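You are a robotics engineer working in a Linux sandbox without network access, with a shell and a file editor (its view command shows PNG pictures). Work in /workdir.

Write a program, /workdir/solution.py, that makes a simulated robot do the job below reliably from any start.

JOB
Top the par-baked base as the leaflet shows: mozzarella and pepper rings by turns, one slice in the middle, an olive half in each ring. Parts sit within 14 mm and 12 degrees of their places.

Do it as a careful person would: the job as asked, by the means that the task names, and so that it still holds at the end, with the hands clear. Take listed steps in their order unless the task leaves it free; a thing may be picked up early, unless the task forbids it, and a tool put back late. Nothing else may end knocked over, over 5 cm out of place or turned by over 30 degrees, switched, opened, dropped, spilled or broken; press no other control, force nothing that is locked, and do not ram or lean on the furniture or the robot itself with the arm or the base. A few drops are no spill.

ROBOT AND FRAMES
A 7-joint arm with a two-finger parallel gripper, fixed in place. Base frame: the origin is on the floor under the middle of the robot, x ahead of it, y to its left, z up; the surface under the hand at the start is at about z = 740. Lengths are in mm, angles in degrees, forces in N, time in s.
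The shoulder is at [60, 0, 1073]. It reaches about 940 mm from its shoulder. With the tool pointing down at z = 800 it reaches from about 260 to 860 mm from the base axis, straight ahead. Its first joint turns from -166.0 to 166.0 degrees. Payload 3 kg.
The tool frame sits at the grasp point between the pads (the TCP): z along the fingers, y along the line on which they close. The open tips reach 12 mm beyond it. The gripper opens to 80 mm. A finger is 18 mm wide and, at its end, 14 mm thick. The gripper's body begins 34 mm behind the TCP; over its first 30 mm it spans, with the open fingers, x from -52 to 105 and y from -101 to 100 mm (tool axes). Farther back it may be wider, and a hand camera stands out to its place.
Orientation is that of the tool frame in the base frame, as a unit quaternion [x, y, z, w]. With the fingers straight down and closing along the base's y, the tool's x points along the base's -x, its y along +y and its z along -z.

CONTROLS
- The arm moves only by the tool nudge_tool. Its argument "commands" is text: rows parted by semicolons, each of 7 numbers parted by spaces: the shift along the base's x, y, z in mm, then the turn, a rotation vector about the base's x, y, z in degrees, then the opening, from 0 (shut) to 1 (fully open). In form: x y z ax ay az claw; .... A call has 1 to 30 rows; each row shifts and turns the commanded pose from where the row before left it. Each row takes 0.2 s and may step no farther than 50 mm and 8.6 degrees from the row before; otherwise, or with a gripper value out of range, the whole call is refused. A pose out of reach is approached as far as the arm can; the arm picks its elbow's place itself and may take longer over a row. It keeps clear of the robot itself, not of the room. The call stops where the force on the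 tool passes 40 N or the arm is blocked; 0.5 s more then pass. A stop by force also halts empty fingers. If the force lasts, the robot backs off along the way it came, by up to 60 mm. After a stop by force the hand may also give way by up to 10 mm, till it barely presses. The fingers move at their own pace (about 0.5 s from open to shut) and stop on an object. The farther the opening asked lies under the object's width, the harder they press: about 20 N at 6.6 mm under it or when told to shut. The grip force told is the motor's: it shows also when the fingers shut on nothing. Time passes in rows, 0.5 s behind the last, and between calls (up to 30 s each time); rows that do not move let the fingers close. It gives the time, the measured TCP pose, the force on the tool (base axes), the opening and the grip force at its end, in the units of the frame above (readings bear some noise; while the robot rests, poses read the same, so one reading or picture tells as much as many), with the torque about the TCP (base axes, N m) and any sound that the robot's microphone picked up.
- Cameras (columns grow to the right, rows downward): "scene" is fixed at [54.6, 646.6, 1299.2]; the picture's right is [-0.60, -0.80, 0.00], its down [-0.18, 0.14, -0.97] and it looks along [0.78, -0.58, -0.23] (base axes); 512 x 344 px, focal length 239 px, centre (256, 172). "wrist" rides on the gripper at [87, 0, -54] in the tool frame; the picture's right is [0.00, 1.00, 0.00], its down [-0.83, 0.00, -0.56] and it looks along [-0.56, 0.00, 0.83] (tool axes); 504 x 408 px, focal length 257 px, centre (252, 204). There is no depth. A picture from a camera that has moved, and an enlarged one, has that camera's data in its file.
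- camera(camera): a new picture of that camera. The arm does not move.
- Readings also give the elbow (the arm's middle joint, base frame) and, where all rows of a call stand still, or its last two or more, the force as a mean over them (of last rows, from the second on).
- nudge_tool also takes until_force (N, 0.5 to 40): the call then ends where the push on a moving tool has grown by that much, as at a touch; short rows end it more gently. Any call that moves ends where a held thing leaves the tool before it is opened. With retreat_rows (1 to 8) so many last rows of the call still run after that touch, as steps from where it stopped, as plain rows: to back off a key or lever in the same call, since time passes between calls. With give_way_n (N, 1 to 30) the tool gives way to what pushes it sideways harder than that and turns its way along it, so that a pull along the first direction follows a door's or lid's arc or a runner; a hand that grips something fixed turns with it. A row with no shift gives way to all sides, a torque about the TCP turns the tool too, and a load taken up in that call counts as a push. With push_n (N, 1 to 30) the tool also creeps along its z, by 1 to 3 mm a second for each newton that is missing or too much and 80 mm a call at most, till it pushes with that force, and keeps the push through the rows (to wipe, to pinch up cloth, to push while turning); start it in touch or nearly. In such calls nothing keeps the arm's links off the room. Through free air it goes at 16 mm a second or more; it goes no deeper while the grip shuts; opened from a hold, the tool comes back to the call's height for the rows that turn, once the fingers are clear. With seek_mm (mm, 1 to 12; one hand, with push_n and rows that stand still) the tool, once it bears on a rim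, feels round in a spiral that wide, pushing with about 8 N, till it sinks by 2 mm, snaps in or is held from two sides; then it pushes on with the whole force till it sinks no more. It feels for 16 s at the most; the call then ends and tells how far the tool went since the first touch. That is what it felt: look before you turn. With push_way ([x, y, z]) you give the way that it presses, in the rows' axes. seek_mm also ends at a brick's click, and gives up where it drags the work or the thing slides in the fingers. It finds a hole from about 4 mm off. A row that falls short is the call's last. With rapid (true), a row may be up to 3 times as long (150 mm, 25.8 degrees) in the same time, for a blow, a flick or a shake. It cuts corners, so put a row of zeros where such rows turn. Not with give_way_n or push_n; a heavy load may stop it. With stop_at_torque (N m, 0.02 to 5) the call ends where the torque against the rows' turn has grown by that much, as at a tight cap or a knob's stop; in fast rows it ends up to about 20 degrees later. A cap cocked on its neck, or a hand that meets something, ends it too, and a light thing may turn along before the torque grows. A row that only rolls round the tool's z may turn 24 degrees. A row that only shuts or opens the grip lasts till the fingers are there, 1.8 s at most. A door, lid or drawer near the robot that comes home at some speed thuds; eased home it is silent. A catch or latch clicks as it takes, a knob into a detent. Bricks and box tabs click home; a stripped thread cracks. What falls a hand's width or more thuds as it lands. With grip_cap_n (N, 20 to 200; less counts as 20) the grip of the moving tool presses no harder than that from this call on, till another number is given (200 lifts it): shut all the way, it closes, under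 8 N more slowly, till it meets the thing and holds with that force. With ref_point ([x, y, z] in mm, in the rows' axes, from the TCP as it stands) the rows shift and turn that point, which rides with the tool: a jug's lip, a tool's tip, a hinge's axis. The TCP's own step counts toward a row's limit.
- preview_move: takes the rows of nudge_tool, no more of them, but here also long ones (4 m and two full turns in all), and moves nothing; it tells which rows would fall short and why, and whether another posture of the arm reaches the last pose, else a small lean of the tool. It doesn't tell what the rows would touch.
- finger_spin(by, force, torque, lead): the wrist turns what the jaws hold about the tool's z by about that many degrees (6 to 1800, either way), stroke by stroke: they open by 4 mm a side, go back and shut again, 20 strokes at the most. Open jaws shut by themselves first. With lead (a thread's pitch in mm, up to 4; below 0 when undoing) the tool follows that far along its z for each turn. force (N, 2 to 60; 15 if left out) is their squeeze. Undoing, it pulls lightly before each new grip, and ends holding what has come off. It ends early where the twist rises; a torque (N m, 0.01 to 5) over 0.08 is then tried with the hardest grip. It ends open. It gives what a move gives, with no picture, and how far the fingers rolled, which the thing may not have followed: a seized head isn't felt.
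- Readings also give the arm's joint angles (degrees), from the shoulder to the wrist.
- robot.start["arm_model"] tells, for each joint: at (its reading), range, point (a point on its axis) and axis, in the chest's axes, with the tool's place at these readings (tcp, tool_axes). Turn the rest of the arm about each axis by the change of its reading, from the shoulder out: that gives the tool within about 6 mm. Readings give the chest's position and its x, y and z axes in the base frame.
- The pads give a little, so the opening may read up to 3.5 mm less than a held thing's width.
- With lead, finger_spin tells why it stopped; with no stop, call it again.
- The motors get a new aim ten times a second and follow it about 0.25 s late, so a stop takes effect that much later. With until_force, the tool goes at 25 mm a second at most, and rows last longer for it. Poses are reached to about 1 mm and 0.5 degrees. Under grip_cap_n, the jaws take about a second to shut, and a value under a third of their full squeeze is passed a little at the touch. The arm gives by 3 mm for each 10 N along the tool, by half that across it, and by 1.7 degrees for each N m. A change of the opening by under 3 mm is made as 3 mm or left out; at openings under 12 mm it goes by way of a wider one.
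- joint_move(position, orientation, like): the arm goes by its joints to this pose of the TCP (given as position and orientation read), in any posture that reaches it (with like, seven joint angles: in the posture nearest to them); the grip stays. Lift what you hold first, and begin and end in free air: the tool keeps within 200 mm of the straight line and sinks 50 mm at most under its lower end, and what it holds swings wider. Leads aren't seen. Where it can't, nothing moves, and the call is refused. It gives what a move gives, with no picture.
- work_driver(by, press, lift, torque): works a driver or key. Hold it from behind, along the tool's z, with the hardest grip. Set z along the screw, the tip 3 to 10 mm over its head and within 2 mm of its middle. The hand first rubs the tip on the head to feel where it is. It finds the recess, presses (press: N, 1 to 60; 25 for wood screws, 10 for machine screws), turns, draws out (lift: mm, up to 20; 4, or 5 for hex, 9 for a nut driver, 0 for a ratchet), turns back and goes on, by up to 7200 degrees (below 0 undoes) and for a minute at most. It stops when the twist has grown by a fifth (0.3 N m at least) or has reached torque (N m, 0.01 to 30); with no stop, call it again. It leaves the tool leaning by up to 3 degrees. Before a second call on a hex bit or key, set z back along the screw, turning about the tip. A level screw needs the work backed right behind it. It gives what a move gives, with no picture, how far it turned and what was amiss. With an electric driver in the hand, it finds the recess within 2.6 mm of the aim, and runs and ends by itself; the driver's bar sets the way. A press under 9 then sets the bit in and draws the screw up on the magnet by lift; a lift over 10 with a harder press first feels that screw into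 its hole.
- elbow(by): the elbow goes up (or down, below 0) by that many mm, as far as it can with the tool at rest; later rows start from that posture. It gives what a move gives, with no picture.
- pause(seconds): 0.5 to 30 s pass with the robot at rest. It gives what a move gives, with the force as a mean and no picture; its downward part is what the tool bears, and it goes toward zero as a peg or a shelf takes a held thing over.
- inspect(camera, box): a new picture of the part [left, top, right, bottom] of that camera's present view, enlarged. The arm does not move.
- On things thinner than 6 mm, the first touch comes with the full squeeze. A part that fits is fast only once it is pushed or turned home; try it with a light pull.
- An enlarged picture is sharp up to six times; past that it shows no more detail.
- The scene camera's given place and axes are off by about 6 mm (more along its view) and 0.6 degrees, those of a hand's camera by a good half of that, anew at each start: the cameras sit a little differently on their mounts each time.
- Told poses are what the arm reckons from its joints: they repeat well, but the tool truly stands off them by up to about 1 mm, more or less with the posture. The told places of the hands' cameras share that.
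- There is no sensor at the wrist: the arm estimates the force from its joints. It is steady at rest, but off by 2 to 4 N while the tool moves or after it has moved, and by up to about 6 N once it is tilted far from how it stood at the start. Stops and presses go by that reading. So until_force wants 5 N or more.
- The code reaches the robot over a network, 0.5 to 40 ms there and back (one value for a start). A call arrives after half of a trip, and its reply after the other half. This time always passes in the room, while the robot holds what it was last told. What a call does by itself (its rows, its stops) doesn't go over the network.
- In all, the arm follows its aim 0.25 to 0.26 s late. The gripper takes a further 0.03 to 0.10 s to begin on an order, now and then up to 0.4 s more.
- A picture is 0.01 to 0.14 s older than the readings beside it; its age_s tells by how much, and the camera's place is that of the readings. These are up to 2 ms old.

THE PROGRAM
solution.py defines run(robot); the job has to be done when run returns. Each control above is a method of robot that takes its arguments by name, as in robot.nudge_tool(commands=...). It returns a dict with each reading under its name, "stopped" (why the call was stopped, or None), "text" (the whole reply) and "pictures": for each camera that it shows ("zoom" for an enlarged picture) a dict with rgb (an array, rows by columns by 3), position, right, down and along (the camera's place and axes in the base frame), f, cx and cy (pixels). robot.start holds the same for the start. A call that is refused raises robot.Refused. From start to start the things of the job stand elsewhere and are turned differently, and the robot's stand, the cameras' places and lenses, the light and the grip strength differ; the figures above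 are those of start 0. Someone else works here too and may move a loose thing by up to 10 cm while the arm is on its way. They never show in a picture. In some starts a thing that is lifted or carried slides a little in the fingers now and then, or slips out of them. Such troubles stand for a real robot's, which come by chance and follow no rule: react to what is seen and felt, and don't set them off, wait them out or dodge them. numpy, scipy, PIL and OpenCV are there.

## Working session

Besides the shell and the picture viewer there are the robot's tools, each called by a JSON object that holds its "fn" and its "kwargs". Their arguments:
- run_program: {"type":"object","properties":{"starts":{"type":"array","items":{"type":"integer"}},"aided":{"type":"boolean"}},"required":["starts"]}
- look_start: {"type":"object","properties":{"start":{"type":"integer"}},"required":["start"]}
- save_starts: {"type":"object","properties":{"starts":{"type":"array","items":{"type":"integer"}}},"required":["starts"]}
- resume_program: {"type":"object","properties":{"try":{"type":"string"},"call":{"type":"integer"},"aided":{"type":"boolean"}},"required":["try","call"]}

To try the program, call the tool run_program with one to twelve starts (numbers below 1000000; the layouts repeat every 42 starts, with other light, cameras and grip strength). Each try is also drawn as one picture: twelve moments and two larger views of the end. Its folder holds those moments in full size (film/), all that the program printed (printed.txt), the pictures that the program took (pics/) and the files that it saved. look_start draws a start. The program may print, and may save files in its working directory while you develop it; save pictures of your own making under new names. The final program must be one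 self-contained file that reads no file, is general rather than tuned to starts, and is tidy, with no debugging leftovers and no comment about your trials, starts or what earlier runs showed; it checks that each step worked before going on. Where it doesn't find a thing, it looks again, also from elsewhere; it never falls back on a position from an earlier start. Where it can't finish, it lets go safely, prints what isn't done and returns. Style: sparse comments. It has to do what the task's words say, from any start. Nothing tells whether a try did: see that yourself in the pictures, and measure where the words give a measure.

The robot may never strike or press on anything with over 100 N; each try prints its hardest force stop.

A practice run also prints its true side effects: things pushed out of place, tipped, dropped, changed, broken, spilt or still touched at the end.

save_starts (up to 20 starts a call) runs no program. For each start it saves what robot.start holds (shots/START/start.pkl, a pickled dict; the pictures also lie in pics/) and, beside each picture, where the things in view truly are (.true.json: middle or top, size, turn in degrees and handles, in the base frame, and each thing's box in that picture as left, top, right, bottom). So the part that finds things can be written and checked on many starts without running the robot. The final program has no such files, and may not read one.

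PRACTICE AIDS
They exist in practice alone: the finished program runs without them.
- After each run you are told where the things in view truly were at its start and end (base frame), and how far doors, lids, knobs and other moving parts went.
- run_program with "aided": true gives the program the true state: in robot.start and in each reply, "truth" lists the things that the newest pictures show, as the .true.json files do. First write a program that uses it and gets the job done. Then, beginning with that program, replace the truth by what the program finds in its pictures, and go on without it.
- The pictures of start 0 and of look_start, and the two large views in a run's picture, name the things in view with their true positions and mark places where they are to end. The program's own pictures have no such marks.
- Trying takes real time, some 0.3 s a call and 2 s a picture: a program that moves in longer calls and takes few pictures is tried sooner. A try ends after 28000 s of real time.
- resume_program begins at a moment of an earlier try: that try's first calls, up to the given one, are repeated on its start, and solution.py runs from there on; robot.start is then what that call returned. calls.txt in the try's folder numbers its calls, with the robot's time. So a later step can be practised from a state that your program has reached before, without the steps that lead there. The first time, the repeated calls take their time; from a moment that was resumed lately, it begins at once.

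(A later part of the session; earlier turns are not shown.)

```bash
cd /workdir; ls; head -c 6000 runs/026_start80/trace.txt; echo; cat runs/026_start80/printed.txt | head -30
```

```text
dev
lib0.py
meas.py
mont.py
odd.sh
pics
pics.py
runs
shots
solution.py
src
src_023
start0
truth.py
vis0.py
 22.1 mount [-2.4 -6.3  3.2 -0.2  0.2 -0. ] base [666.1  78.1 759. ] facing -0.4 [5, 4, 4] 2
 35.3 pick mozzarella slice [722.2 383.4 744. ] yaw 0 m1.00  grip 52/0 w57/43.0 c0.0 now [0.8 1.2] 0.88/1.00
 38.8    STOP stopped in row 4: the force on the tool changed by as much as was asked; the commanded pose now lies on the row's line, as far along as the tool got [722.8 383.  760.5] [722.2 383.4 758.3] [-0.8, 0.8, 1.0]
 43.8 pick mozzarella slice [678.  303.4 744. ] yaw -0 m1.00  grip 45/0 w57/43.0 c0.0 now [0.1 0.9] 1.00/1.00
 45.8    STOP stopped in row 7: the force on the tool changed by as much as was asked; the commanded pose now lies on the row's line, as far along as the tool got [678.1 303.6 760.6] [678.  303.4 758.3] [-0.3, 0.7, 2.2]
 52.0 pick mozzarella slice [592.8 303.8 744. ] yaw -0 m1.00  grip 45/0 w57/43.0 c0.0 now [0.7 0.9] 0.94/1.00
 59.9 pick mozzarella slice [636.8 384.3 744. ] yaw -0 m0.97  grip 52/0 w57/43.0 c0.0 now [0.2 0.6] 0.89/1.00
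 68.3 pick mozzarella slice [763.6 302.8 744. ] yaw -0 m0.98  grip 38/0 w57/43.0 c0.0 now [0.5 0.9] 0.86/1.00
 76.5 pick mozzarella slice [722.6 383.3 744. ] yaw 0 m1.00  grip 30/0 w57/43.0 c0.1 now [0.6 1.1] 1.00/1.00
 84.9 pick mozzarella slice [678.8 303.1 744. ] yaw -0 m1.00  grip 22/0 w57/43.0 c0.1 now [0.4 0.5] 0.88/1.00
 93.1 pick mozzarella slice [593.6 304.  744. ] yaw 0 m1.00  grip 22/0 w57/43.0 c0.1 now [1.1 0.2] 0.95/1.00
 97.1   shut w43.6 F1.8
 98.6   hand [-4.6 -0.2 15.7] yaw -0.1 m0.41/0.61 sw0.4 True w43.4 F1.4
101.5   hand [-4.7  1.1 15.7] yaw -0.1 m0.41/0.66 sw0.8 True w43.4 F1.6
103.8   put [719.4  24.  759. ] drop 2.5 yaw -16 [-0.7  0.1 -0.3]
107.1   -> [-4.2  1.   0. ] yaw 0.0 m1.00
112.2 pick mozzarella slice [764.1 306.6 744. ] yaw -0 m0.95  grip 15/0 w57/43.0 c0.1 now [0.6 0.1] 0.77/1.00
115.6    STOP stopped in row 4: the force on the tool changed by as much as was asked; the commanded pose now lies on the row's line, as far along as the tool got [764.8 306.8 760.7] [764.1 306.6 758.3] [-1.0, 1.6, -0.2]
120.9 pick mozzarella slice [637.7 388.1 744. ] yaw -0 m0.94  grip 30/0 w57/43.0 c0.1 now [0.3 0.5] 0.92/1.00
127.7 push mozzarella slice [637.4 388.  744. ] (array([662.1, 412.8, 759.3]), array([643.7, 394.4, 759.3]), '45/0')
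133.3    STOP stopped in row 6: the force on the tool changed by as much as was asked; the commanded pose now lies on the row's line, as far along as the tool got [662.  412.5 760.4] [662.1 412.7 759.3] [-0.4, 0.6, 0.2]
142.0 tray seems moved black tray 0.45625 0.05
155.8 pick mozzarella slice [709.4 374.4 744. ] yaw -0 m1.00  grip 45/0 w57/43.0 c0.0 now [1.  0.8] 0.88/1.00
157.7    STOP stopped in row 7: the force on the tool changed by as much as was asked; the commanded pose now lies on the row's line, as far along as the tool got [709.4 375.4 760.5] [709.4 374.4 758.3] [-0.7, 1.4, 0.3]
163.8 pick mozzarella slice [623.6 368.7 744. ] yaw -0 m0.94  grip 45/0 w57/43.0 c0.0 now [0.2 0.5] 0.81/1.00
172.3 pick mozzarella slice [670.6 291.1 744. ] yaw -0 m1.00  grip 45/0 w57/43.0 c0.0 now [0.5 0.6] 0.88/1.00
180.6 pick mozzarella slice [755.6 296.3 744. ] yaw -0 m1.00  grip 60/0 w57/43.0 c0.1 now [0.2 1.3] 1.00/1.00
187.9 pick mozzarella slice [710.  374.5 744. ] yaw 0 m1.00  grip 68/0 w57/43.0 c0.1 now [0.4 1.1] 0.91/1.00
196.1 pick mozzarella slice [670.4 290.5 744. ] yaw -0 m1.00  grip 68/0 w57/43.0 c0.1 now [0.2 1.2] 0.88/1.00
198.1    STOP stopped in row 7: the force on the tool changed by as much as was asked; the commanded pose now lies on the row's line, as far along as the tool got [670.6 290.7 760.5] [670.4 290.5 758.3] [-0.8, 0.8, 0.1]
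205.3 pick mozzarella slice [755.5 296.  744. ] yaw -0 m0.89  grip 15/0 w57/43.0 c0.1 now [ 0.7 -0.1] 0.84/1.00
213.8 pick mozzarella slice [623.9 368.4 744. ] yaw -0 m0.97  grip 22/0 w57/43.0 c0.1 now [0.8 0.1] 0.83/1.00
215.9    STOP stopped in row 7: the force on the tool changed by as much as was asked; the commanded pose now lies on the row's line, as far along as the tool got [623.9 368.1 760.3] [623.9 368.4 758.3] [0.4, 1.4, 0.4]
220.3 push mozzarella slice [670.7 291.  744. ] None
222.2 pick mozzarella slice [670.7 291.  744. ] yaw -0 m0.98  grip 22/0 w57/43.0 c0.1 now [0.7 0.3] 0.89/1.00
228.7 push mozzarella slice [710.6 374.5 744. ] None
230.6 pick mozzarella slice [710.6 374.5 744. ] yaw -0 m1.00  grip 22/0 w57/43.0 c0.1 now [0.9 0.7] 0.97/1.00
237.7 push mozzarella slice [625.2 369.1 744. ] (array([650. , 393.8, 759.3]), array([631.6, 375.4, 759.3]), '45/0')
250.0 tray seems moved black tray 0.45625 0.1
263.7 pick mozzarella slice [697.  362.3 744. ] yaw 0 m1.00  grip 45/0 w57/43.0 c0.0 now [0.7 0.8] 0.95/1.00
272.2 pick mozzarella slice [747.5 286.9 744. ] yaw -0 m1.00  grip 45/0 w57/43.0 c0.0 now [0.8 1.3] 0.81/1.00
280.4 pick mozzarella slice [663.2 276.1 744. ] yaw 0 m0.98  grip 45/0 w57/43.0 c0.0 now [0.3 0.7] 0.89/1.00
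283.7    STOP stopped in row 4: the force on the tool changed by as much as was asked; the commanded pose now lies on the row's line, as far along as the tool got [663.8 276.4 760.2] [663.2 276.1 758.3] [-1.4, 0.1, -0.3]
290.8 pick pepper ring [ 755.1 -152.5  744. ] yaw 44 m1.00  grip -1/0 w58/42.0 c0.0 now [0.2 0.3] 1.00/1.00
292.9    STOP stopped in row 7: the force on the tool changed by as much as was asked; the commanded pose now lies on the row's line, as far along as the tool got [ 755.5 -152.9  760.7] [ 755.1 -152.5  758.3] [-0.7, 0.9, 1.1]
300.8 pick pepper ring [ 755.4 -232.9  744. ] yaw 2 m1.00  grip -43/0 w58/42.0 c0.1 now [ 0.3 -0.4] 0.92/1.00
302.8    STOP stopped in row 7: the force on the tool changed by as much as was asked; the commanded pose now lies on the row's line, as far along as the tool got [ 755.9 -232.3  760.9] [ 755.4 -232.9  758.3] [0.3, 1.6, 0.8]
308.0 pick pepper ring [ 674.9 -232.3  744. ] yaw 17 m1.00  grip -28/0 w58/42.0 c0.1 now [ 0.4 -0.7] 1.00/1.00
310.1    STOP stopped in row 7: the force on the tool changed by as much as was asked; the commanded pose now lies on the row's lin
Not done: 4 x mozzarella slice not in place.
Not done: 4 x pepper ring not in place.
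Not done: 4 x olive half not in place.
```

View /workdir/runs/026_start80/film.png

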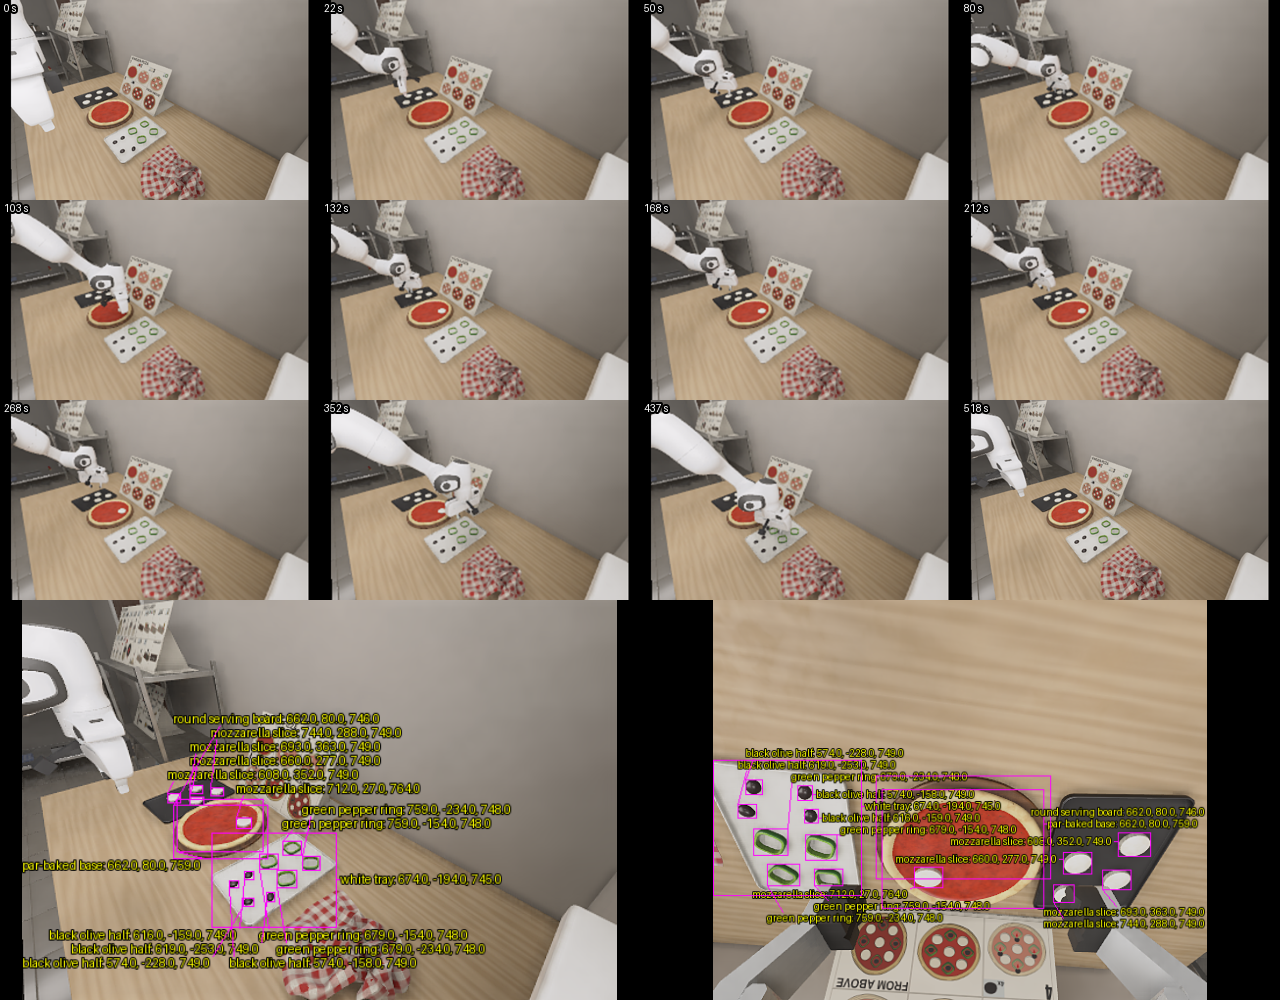

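```bash
cd /workdir; sed -n 1,60p runs/026_start80/calls.txt | cut -c1-330; wc -l src/*.py
```

```text
1 0.0 s camera
2 3.8 s nudge_tool
3 3.8 s camera
4 6.0 s nudge_tool
5 6.0 s camera
6 9.7 s nudge_tool
7 9.8 s camera
8 15.0 s nudge_tool
9 15.0 s camera
10 18.5 s nudge_tool
11 18.5 s camera
12 22.1 s nudge_tool
13 22.1 s camera
14 33.6 s nudge_tool
15 33.6 s camera
16 35.3 s nudge_tool
17 35.3 s camera
18 37.2 s nudge_tool
19 38.8 s nudge_tool
20 40.1 s nudge_tool
21 40.1 s camera
22 41.9 s nudge_tool
23 42.0 s camera
24 43.8 s nudge_tool
25 43.8 s camera
26 45.8 s nudge_tool
27 47.1 s nudge_tool
28 48.4 s nudge_tool
29 48.4 s camera
30 50.1 s nudge_tool
31 50.1 s camera
32 52.0 s nudge_tool
33 52.0 s camera
34 53.9 s nudge_tool
35 55.0 s nudge_tool
36 56.3 s nudge_tool
37 56.3 s camera
38 58.2 s nudge_tool
39 58.2 s camera
40 59.9 s nudge_tool
41 59.9 s camera
42 61.8 s nudge_tool
43 63.1 s nudge_tool
44 64.4 s nudge_tool
45 64.5 s camera
46 66.5 s nudge_tool
47 66.6 s camera
48 68.3 s nudge_tool
49 68.3 s camera
50 70.3 s nudge_tool
51 71.6 s nudge_tool
52 72.9 s nudge_tool
53 72.9 s camera
54 74.8 s nudge_tool
55 74.8 s camera
56 76.5 s nudge_tool
57 76.5 s camera
58 78.5 s nudge_tool
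59 79.8 s nudge_tool
60 81.1 s nudge_tool
  243 src/a_vision.py
  290 src/b_world.py
  116 src/c_arm.py
  201 src/d_plan.py
  537 src/e_task.py
 1387 total
```

```bash
cd /workdir; cat src/e_task.py
```

```text
CARRY_HEIGHT = CRUST + 13
HOVER = 68.0
TOUCH = 6.0
MAX_HAUL = 170.0
LOOKOUTS = ((0, 275), (0, -275), (0, 0), (-150, 200), (-150, -200), (-60, 420), (-60, -420), (-220, 0),
            (90, 320), (90, -320))


class Stuck(Exception):
    pass


class Cook:
    def __init__(self, robot):
        self.robot, self.arm = robot, Arm(robot)
        self.mount = np.zeros(6)
        self.world = self.held = None
        self.tried_grips, self.visits, self.releases, self.filled = [], [], [], []
        self.tray_homes = {}

    def photo(self):
        return View(self.robot.camera(camera="wrist")["pictures"]["wrist"], self.mount, self.arm.fingers())

    def close_up(self, whole, point, half_size):
        """An enlarged picture of the surroundings of a point in the present view."""
        size = np.array(whole.picture["rgb"].shape[1::-1])
        half = np.minimum(np.ceil(half_size * whole.scale(point) * size / size[1]), size // 2)
        middle = np.clip(whole.project(point).round(), half, size - half)
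        box = [int(v) for v in (*(middle - half), *(middle + half))]
        return View(self.robot.inspect(camera="wrist", box=box)["pictures"]["zoom"], self.mount, self.arm.fingers())

    def from_above(self, point, yaw, distance=350.0):
        self.arm.rise(CRUST + 45)
        self.arm.aim(point, yaw, -20.0, distance, None if self.held else FULL_OPENING)
        return self.photo()

    def seek_base(self):
        """A picture of the whole base from above, and the base in it."""
        def glimpses():
            if self.world:
                yield self.from_above(self.world.base.pos, self.world.facing)
            yield View(self.robot.camera(camera="scene")["pictures"]["scene"])
            yield self.photo()
            here = azimuth(self.arm.position)
            for bearing in sorted(np.arange(-80.0, 81, 40), key=lambda b: abs(b - here)):
                self.arm.move(420 * heading(bearing) + UP * (TABLE + 340), bearing, 0.0)
                yield self.photo()

        for glimpse in glimpses():
            guess = find_base(glimpse)
            for _ in range(2):
                if not guess:
                    break
                view = self.from_above(guess.pos, azimuth(guess.pos))
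                guess = find_base(view)
                if guess and guess.match > 0.75:
                    return view, guess
        raise Stuck("the base was not found")

    def survey(self):
        """Finds everything, and the true seat of the wrist camera."""
        view, base = self.seek_base()
        leaflet = find_leaflet(view, base)
        for skew in (20, -20):
            leaflet = leaflet or find_leaflet(self.from_above(base.pos + 80 * heading(azimuth(base.pos)),
                                                              azimuth(base.pos) + skew), base)
        if not leaflet:
            raise Stuck("the leaflet was not found")
        self.world = world = World(base, *leaflet)
        self.arm.keep_out = world.leaflet_distance
        views = [view] + self.find_trays()
        for view in views:
            world.update(view)
        landmarks = [p for p in world.parts if p.kind is SLICE] or [p for p in world.parts if p.kind is RING]
        if not landmarks:
            raise Stuck("no toppings were found")
        landmark = min(landmarks, key=lambda p: np.hypot(*p.pos[:2])).pos
        for swing in (-75, 30, 135):
            self.arm.aim(landmark + UP * 5, azimuth(landmark) + swing, 0.0, 170)
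            views.append(self.photo())
        for _ in range(2):
            self.mount = calibrate(views, world.parts, self.mount)
            views = [View(view.picture, self.mount, view.hidden_by) for view in views]
            world.base = fit_base(views[0], world.base)
            world.trays = [max((fit_tray(view, tray) for view in views), key=lambda t: t.match)
                           for tray in world.trays]
            world.parts = []
            for view in views:
                world.update(view)
        world.facing, world.leaflet = find_leaflet(views[0], world.base) or leaflet
        world.pattern_yaw = world.facing
        trace("mount", self.mount.round(1), "base", world.base.pos.round(1), "facing %.1f" % world.facing, [sum(p.kind is k for p in world.parts) for k in TOPPINGS], len(world.trays))  #T

    def find_trays(self):
        """Looks for a tray on either side of the base and returns the pictures."""
        world, views = self.world, []
        world.trays = []
        for side in (-1, 1):
            for ahead, left in ((0, 275), (-50, 340), (-120, 250)):
                centre = world.point(ahead, side * left)
                views.append(self.from_above(centre, world.facing))
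                tray = find_tray(views[-1], centre, world.facing)
                if tray and tray.match > 0.7:
                    world.trays.append(tray)
                    break
        return views

    def overview(self):
        """Measures the base and all that is on it from above."""
        world = self.world
        view = self.from_above(world.base.pos, self.arm.yaw if abs(self.arm.yaw - world.facing) < 40 else world.facing,
                               270)
        base = fit_base(view, world.base)
        if base.match < 0.7:
            view, base = self.seek_base()
        moved = spacing(base.pos, world.base.pos) > 5
        world.base = base
        world.update(view)
        outer = [azimuth(p.pos - base.pos) - 45 - world.pattern_yaw for p in world.parts
                 if p.kind is SLICE and abs(spacing(p.pos, base.pos) - PATTERN_RADIUS) < 6]
        if moved and outer:
            world.pattern_yaw += float(np.median(wrap(np.array(outer), 90)))
        self.filled = [place for kind in TOPPINGS for place in world.places(kind) if self.is_set(place)]
        trace("overview", base.pos.round(1), "m%.2f" % base.match, "MOVED" * int(moved))  #T

    def base_is_in_place(self, view):
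        before = self.world.base
        if spacing(view.origin, before.pos) > view.origin[2] - SAUCE + BASE_RADIUS:
            return True
        now = fit_base(view, before)
        return now.seen < 0.25 or (now.match > 0.5 * now.seen and spacing(now.pos, before.pos) < 8)

    def look(self):
        """Takes a picture from where the hand is; returns False if it had to go and look further."""
        world, view = self.world, self.photo()
        if not self.base_is_in_place(view):
            trace("base seems moved")  #T
            self.overview()
            return False
        for tray in world.trays:
            now = fit_tray(view, tray, (6, 4, 3), anchor=1.0)
            if now.seen > 0.3 and now.match < 0.35 * now.seen:
                trace("tray seems moved", tray.kind.name, now.seen, now.match)  #T
                for view in self.find_trays():
                    world.update(view)
                return False
            if now.seen > 0.3 and spacing(view.origin, tray.pos) < 200:
                tray.pos, tray.yaw = now.pos, now.yaw
        world.update(view)
        return True

    def is_set(self, place):
        """The part that fills a place; the limits widen, within the job's, where it was done over before."""
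        tries = sum(done.kind is place.kind and spacing(done.pos, place.pos) < 20 for done in self.releases)
        return self.world.occupant(place, *((9, 9.5) if tries < 3 else (12.5, 11.5)))

    def open_places(self, kind):
        return [place for place in self.world.places(kind) if not self.is_set(place)]

    def loose(self, kind):
        done = [self.is_set(place) for place in self.world.places(kind)]
        return [part for part in self.world.parts if part.kind is kind and part not in done]

    def search(self, kind, rounds):
        """Looks round the table, anew each round, until a loose part of this kind is known."""
        world, here = self.world, self.arm.position
        spots = [world.point(*spot) for spot in LOOKOUTS]
        for spot in sorted(spots[:3], key=lambda s: spacing(s, here)) + spots[3:]:
            view = self.from_above(spot, world.facing + (0, 60, -60)[rounds % 3], (290, 220, 250)[rounds % 3])
            world.update(view)
            if self.loose(kind):
                return True
        return False

    def tries(self, part):
        return sum(spacing(pos, part.pos) < 8 for pos in self.visits)

    def plan(self, part):
        shunned = [yaw for pos, yaw in self.tried_grips if spacing(pos, part.pos) < 12]
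        return plan_grip(self.world, self.arm, part, shunned)

    def hover(self, part):
        """Brings the hand over the part and measures it there; returns whether it was seen."""
        arm = self.arm
        for _ in range(3):
            grip = self.plan(part)
            arm.rise(CRUST + 35)
            if grip:
                arm.move(grip.position - attitude(grip.yaw, grip.tilt)[:, 2] * HOVER + UP * 0.3 * abs(grip.tilt),
                         grip.yaw, grip.tilt, grip.wide)
            else:
                arm.aim(part.pos, azimuth(part.pos), -10.0, 180)
            part.doubt, before = np.inf, part.pos
            steady = self.look()
            if part not in self.world.parts:
                return False
            if steady and np.isfinite(part.doubt) and spacing(before, part.pos) < 15:
                return True
        trace("hover failed", part.kind.name, part.pos.round(1), part.match)  #T
        self.world.parts.remove(part)
        return False

    def lower(self, position, yaw, tilt):
        """Feels its way down to the pose; returns whether it got there."""
        arm = self.arm
        for step in (3.0, 1.0):
            arm.move(position, yaw, tilt, step=step, until_force=TOUCH)
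            miss = arm.position - position
            if np.linalg.norm(miss) < 1.1 or miss[2] > 2.5:
                break
        return abs(miss[2]) < 1.6 and np.linalg.norm(miss) < 3

    def pick(self, part, grip):
        """Takes the part up to the height for carrying; returns whether it is held."""
        arm, world = self.arm, self.world
        arm.move(grip.position + UP * 16, grip.yaw, grip.tilt, grip.wide, step=25)
        now = fit(self.photo(), part)
        trace("pick", part.kind.name, part.pos.round(1), "yaw %.0f m%.2f" % (part.yaw, part.match), part.slope.round(2) if part.slope.any() else "", "grip %.0f/%.0f w%.0f/%.1f c%.1f" % (grip.yaw, grip.tilt, grip.wide, grip.shut, grip.cost), "now", (now.pos - part.pos)[:2].round(1), "%.2f/%.2f" % (now.match, now.seen))  #T
        self.tried_grips.append((part.pos, grip.yaw))
        if now.match < 0.3 * now.seen or spacing(now.pos, part.pos) > 5:
            return False
        if not self.lower(grip.position, grip.yaw, grip.tilt):
            return False
        slope = np.degrees(np.arctan(heading(arm.yaw) @ part.slope))
        self.held = Held(part.kind, (part.pos - arm.position) @ arm.axes, part.yaw - arm.yaw, arm.tilt - slope, grip)
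        arm.set_jaws(grip.shut, grip_cap_n=200 if part.kind is SLICE else 20)
        for _ in range(3):
            trace("  shut w%.1f F%.1f" % (arm.reading["opening"], arm.reading["grip_force"]))  #T
            if arm.reading["grip_force"] > 0.5 and arm.reading["opening"] > grip.shut - 1.8:
                break
            arm.set_jaws(grip.shut)
        arm.rise(arm.position[2] + max(CARRY_HEIGHT - part.pos[2], 12), step=12)
        if self.check_hand(self.photo()):
            world.parts.remove(part)
            return True
        self.let_go()
        return False

    def check_hand(self, view):
        """Whether the part is still between the fingers; notes how it lies there."""
        held, arm = self.held, self.arm
        expected = held.thing(arm)
        if held.kind is OLIVE:
            view = self.close_up(view, expected.pos + UP * 5, 22)
        found = max((fit(view, expected, reaches) for reaches in ((4, 2.5, 1.5), (9, 5, 2.5, 1.5))),
                    key=lambda t: t.match)
        if held.kind is OLIVE and found.match < 0.7 * found.seen:
            found = max(found, fit_any_yaw(view, found), key=lambda t: t.match)
        offset = (found.pos - arm.position) @ arm.axes
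        in_sight = (found.match > max(0.5 * found.seen, 0.15) and abs(found.swell) < 1.5 and abs(offset[1]) < 5
                    and has_colour(view, found))
        trace("  hand", offset.round(1), "yaw %.1f" % wrap(found.yaw - arm.yaw - 45 * (held.kind is RING), held.kind.period or 1), "m%.2f/%.2f sw%.1f" % (found.match, found.seen, found.swell), in_sight, "w%.1f F%.1f" % (arm.reading["opening"], arm.reading["grip_force"]))  #T
        if in_sight:
            held.offset = offset * [1, 0, 1]
            trust = np.clip((found.match / found.seen - 0.65) / 0.3, 0.2, 1) if held.kind is OLIVE else 1
            held.yaw += trust * wrap(found.yaw - arm.yaw - held.yaw, held.kind.period or 360)
        if held.kind is RING and held.is_square():
            held.yaw = 45.0
        if held.kind is SLICE:
            return in_sight or arm.reading["grip_force"] > 0.4
        return arm.reading["grip_force"] > 1.5

    def let_go(self):
        grip, self.held = self.held.grip, None
        self.arm.set_jaws(grip.wide)

    def put(self, place):
        """Carries the held part to the place and lets it down; returns where it went, or None if it is lost.

        A part that is held askew goes to a tray instead, to be taken anew.
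        """
        arm, held, world = self.arm, self.held, self.world
        for _ in range(6):
            on_base = place.pos[2] == SAUCE
            plan = plan_release(world, arm, held, place)
            if on_base and world.trays and not (plan and held.is_square()):
                place = spare_place(world, held.kind, arm.yaw + held.yaw)
                continue
            if not plan:
                break
            position, yaw = plan
            level = (position + attitude(yaw, held.tilt) @ held.offset)[2]
            if spacing(arm.position, position) > 9 or abs(arm.yaw - yaw) > 20:
                arm.move(position + UP * max(CARRY_HEIGHT - level, 6), yaw, held.tilt, step=30)
                view = self.photo()
                if not self.check_hand(view):
                    self.let_go()
                    return None
                if on_base and not self.base_is_in_place(view):
                    trace("base seems moved in put")  #T
                    before = world.base.pos
                    self.overview()
                    place = replace(place, pos=place.pos + world.base.pos - before)
                continue
            arm.move(position + UP * 6, yaw, held.tilt, step=8)
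            self.lower(position, yaw, held.tilt)
            trace("  put", place.pos.round(1), "drop %.1f" % (level - place.pos[2]), "yaw %.0f" % yaw, (arm.position - position).round(1))  #T
            self.let_go()
            return place
        raise Stuck(f"there is no room to put down a {held.kind.name}")

    def transfer(self, part, grip, place):
        """Moves a part to a place and looks at the outcome."""
        arm, world = self.arm, self.world
        source = part.pos
        if not self.pick(part, grip):
            arm.rise(CRUST + 60)
            self.look()
            return
        place = self.put(place)
        arm.rise(arm.position[2] + 12, step=8)
        arm.move(arm.position - arm.axes[:, 2] * (HOVER - 12) + UP * 0.3 * abs(arm.tilt))
        if place:
            self.releases.append(place)
            self.filled += [place] * int(place.pos[2] == SAUCE)
            world.parts.append(replace(place))
        self.look()
        for p in world.parts: place and p.kind is place.kind and spacing(p.pos, place.pos) < 30 and trace("  ->", (p.pos - place.pos).round(1), "yaw %.1f m%.2f" % (wrap(p.yaw - place.yaw, p.kind.period or 1), p.match))  #T
        if not place:
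            trace("  LOST")  #T
            world.update(self.from_above((source + arm.position) / 2 * [1, 1, 0] + UP * SAUCE, world.facing, 290))

    def push(self, part):
        """Slides a part that is too hemmed in for the fingers; returns whether there was a way."""
        arm = self.arm
        stroke = plan_push(self.world, arm, part)
        trace("push", part.kind.name, part.pos.round(1), stroke and (stroke[0].round(1), stroke[1].round(1), "%.0f/%.0f" % stroke[2:]))  #T
        if not stroke:
            return False
        start, end, yaw, tilt = stroke
        arm.move(start + UP * 55, yaw, tilt, 0.0)
        part.doubt = np.inf
        before = part.pos
        if not self.look() or not np.isfinite(part.doubt) or spacing(part.pos, before) > 4:
            return True
        start, end = start + (part.pos - before), end + (part.pos - before)
        arm.move(start + UP * 14, yaw, tilt, step=20)
        if self.lower(start, yaw, tilt):
            arm.move(end, yaw, tilt, step=3, until_force=2 * TOUCH)
            arm.move(arm.position + (start - end) * 2.5 / spacing(start, end), yaw, tilt)
        arm.rise(arm.position[2] + 14, step=8)
        arm.rise(arm.position[2] + HOVER - 14)
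        arm.set_jaws(FULL_OPENING)
        self.look()
        return True

    def slide(self, tray, motion):
        """Takes a tray by its rim and slides it over the table."""
        arm, world = self.arm, self.world
        self.tray_homes.setdefault(tray.kind, tray.pos)
        grip = plan_rim_grip(world, arm, tray)
        trace("slide", tray.kind.name, tray.pos.round(1), "%.1f" % tray.yaw, motion.round(1), grip and (grip.position.round(1), "%.0f c%.1f" % (grip.yaw, grip.cost)))  #T
        if not grip:
            return
        arm.rise(CRUST + 35)
        arm.move(grip.position + UP * HOVER, grip.yaw, grip.tilt, grip.wide)
        grip = self.look() and plan_rim_grip(world, arm, tray)
        if not grip:
            return
        arm.move(grip.position + UP * 16, grip.yaw, grip.tilt, step=25)
        if self.lower(grip.position, grip.yaw, grip.tilt):
            arm.set_jaws(grip.shut, grip_cap_n=20)
            start = arm.position
            trace("  rim w%.1f F%.1f" % (arm.reading["opening"], arm.reading["grip_force"]))  #T
            arm.move(grip.position + motion, step=5, until_force=15)
            trace("  rim w%.1f F%.1f" % (arm.reading["opening"], arm.reading["grip_force"]), arm.reading["contact_force"])  #T
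            arm.set_jaws(grip.wide)
            shift(world.load(tray), (arm.position - start) * [1, 1, 0])
        arm.rise(arm.position[2] + 14, step=8)
        view = self.from_above(tray.pos, world.facing)
        found = find_tray(view, tray.pos, tray.yaw)
        trace("  ->", tray.pos.round(1), found and (found.pos.round(1), "%.1f m%.2f" % (found.yaw, found.match)))  #T
        if found:
            tray.pos, tray.yaw = found.pos, found.yaw
        world.update(view)

    def haul(self, part):
        """Draws the tray of a part that can't be got at nearer; returns whether that promised to help."""
        for tray in self.world.trays:
            if part in self.world.load(tray):
                limit = MAX_HAUL - spacing(tray.pos, self.tray_homes.get(tray.kind, tray.pos))
                motion = plan_haul(self.world, self.arm, part, tray, limit)
                if motion is not None:
                    self.slide(tray, motion)
                    return True
        return False

    def displaced_trays(self):
        return [tray for tray in self.world.trays if spacing(tray.pos, self.tray_homes.get(tray.kind, tray.pos)) > 15]

    def put_back_trays(self):
        for _ in range(4):
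            for tray in self.displaced_trays():
                self.slide(tray, self.tray_homes[tray.kind] - tray.pos)

    def set_aside(self, part):
        grip = self.hover(part) and self.plan(part)
        if grip and self.world.trays:
            self.transfer(part, grip, spare_place(self.world, part.kind, part.yaw))

    def dig_out(self, part):
        """Takes the nearest other part away, and then this one; returns whether there was such a part."""
        others = [p for p in self.world.parts if p is not part and spacing(p.pos, part.pos) < 70]
        for other in sorted(others, key=lambda p: spacing(p.pos, part.pos))[:2]:
            if other.match < 0.75 * other.seen and other in self.world.parts:
                self.world.parts.remove(other)
            else:
                self.set_aside(other)
            if part in self.world.parts and self.plan(part):
                self.set_aside(part)
                break
        return bool(others)

    def targets(self, kind):
        """The open places of a kind, those farthest from the loose parts first; olives go to their rings."""
        world, places = self.world, self.open_places(kind)
        if kind is OLIVE:
            rings = [world.occupant(replace(place, kind=RING), 14, 45) for place in places]
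            places = [replace(place, pos=(3 * ring.pos + place.pos) / 4) for place, ring in zip(places, rings) if ring]
        return places

    def step(self, kind):
        """Sets one part of this kind, or works toward that."""
        world = self.world
        loose = self.loose(kind)

        def urgency(part):
            on_base = spacing(part.pos, world.base.pos) < BOARD_RADIUS + part.kind.radius
            grip = self.plan(part)
            return ((grip.cost if grip else 20) + 3 * self.tries(part)
                    - 30 * on_base - 0.1 * part.pos[2] - 2 * part.match)

        part = min(loose, key=urgency)
        if not self.hover(part) or part not in self.loose(kind):
            return
        grip, tries = self.plan(part), self.tries(part)
        self.visits.append(part.pos)
        if not grip or (grip.cost > 3.2) != (tries % 3 == 2):
            remedies = [self.push, self.haul, self.dig_out][:1 if grip else 3]
            if any(remedy(part) for remedy in np.roll(remedies, -(tries // 2))) or not grip:
                return
        places = self.targets(kind)
        free = [place for place in places if not any(
            other is not part and spacing(other.pos, place.pos) < 0.85 * (other.kind.radius + kind.radius)
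            and not (kind is OLIVE and other.kind is RING or kind is RING and other.kind is OLIVE
                     and spacing(other.pos, place.pos) < 6) for other in world.parts)]
        if free:
            near_home = spacing(part.pos, world.base.pos) < BOARD_RADIUS
            self.transfer(part, grip, (min if near_home else max)(free, key=lambda p: spacing(p.pos, part.pos)))
        elif places:
            self.set_aside(min((p for p in world.parts if p is not part), key=lambda p: spacing(p.pos, places[0].pos)))

    def top(self):
        """Works through the leaflet's steps until a look from above shows every part in its place."""
        efforts, searches = dict.fromkeys(TOPPINGS, 0), dict.fromkeys(TOPPINGS, 0)
        checked = False
        while True:
            if not all(map(self.is_set, self.filled)):
                trace("seems unfilled")  #T
                self.overview()
            kind = next((k for k in TOPPINGS if self.targets(k) and efforts[k] < 25 and searches[k] < 3), None)
            if not kind:
                if checked:
                    return
                self.put_back_trays()
                self.overview()
                checked = True
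                continue
            checked = False
            if self.loose(kind):
                efforts[kind] += 1
                self.step(kind)
            else:
                trace("search", kind.name)  #T
                self.overview()
                if self.targets(kind) and not self.loose(kind) and not self.search(kind, searches[kind]):
                    searches[kind] += 1
                efforts[kind] += 0.5

    def withdraw(self):
        """Puts down what is held and takes the hand away."""
        arm = self.arm
        if self.held:
            under = self.held.thing(arm).pos
            floor = self.world.heights(grid(under, 0.0, 45, 45, 3)).max()
            arm.move(arm.position - UP * max(under[2] - floor - 3, 0), step=4, until_force=TOUCH)
            self.let_go()
        arm.rise(TABLE + 160)
        arm.move(np.hypot(*arm.position[:2]).clip(0, 450) * heading(azimuth(arm.position)) + UP * (TABLE + 260),
                 azimuth(arm.position), 0.0, FULL_OPENING)

    def report(self):
        for kind in TOPPINGS:
            missing = sum(not self.world.occupant(place, 13, 12) for place in self.world.places(kind))
            if missing:
                print(f"Not done: {missing} x {kind.name} not in place.")
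        for tray in self.displaced_trays():
            print(f"Not done: the {tray.kind.name} is not back in its place.")


def calibrate(views, parts, mount):
    """The camera's seat for which the slices and rings stand in the same places in all the views."""
    marks = [part for part in parts if part.kind is not OLIVE]
    sightings = []
    for view in views:
        found = [(i, fit(view, fit(view, mark, (14, 8, 4)))) for i, mark in enumerate(marks)
                 if spacing(view.origin, mark.pos) < 1.5 * (view.origin[2] - mark.pos[2])]
        found = [(i, mark.pos + UP * 5) for i, mark in found if mark.match > 0.7 and not mark.slope.any()]
        if found:
            index, points = (np.array(column) for column in zip(*found))
            weights = [[1 / (0.5 + 0.4 * view.scale(point))] for point in points]
            sightings.append((view.picture, index, points[:, 2:], view.project(points), weights))

    def misses(x):
        spots = x[6:].reshape(-1, 2)
        return np.concatenate([x[:6] / [4, 4, 4, 0.4, 0.4, 0.4], 0.002 * (x[6:] - start[6:])] + [
            ((View(picture, x[:6]).project(np.hstack([spots[index], z])) - pixels) * weights).ravel()
            for picture, index, z, pixels, weights in sightings])

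    start = np.concatenate([mount] + [mark.pos[:2] for mark in marks])
    return least_squares(misses, start, loss="soft_l1", f_scale=1.0).x[:6]


def run(robot):
    cook = Cook(robot)
    try:
        cook.survey()
        cook.top()
    except (Stuck, robot.Refused) as trouble:
        print(f"Stopped: {trouble}.")
    cook.withdraw()
    if cook.world:
        cook.report()
    else:
        print("Not done: nothing was put on the base.")
```

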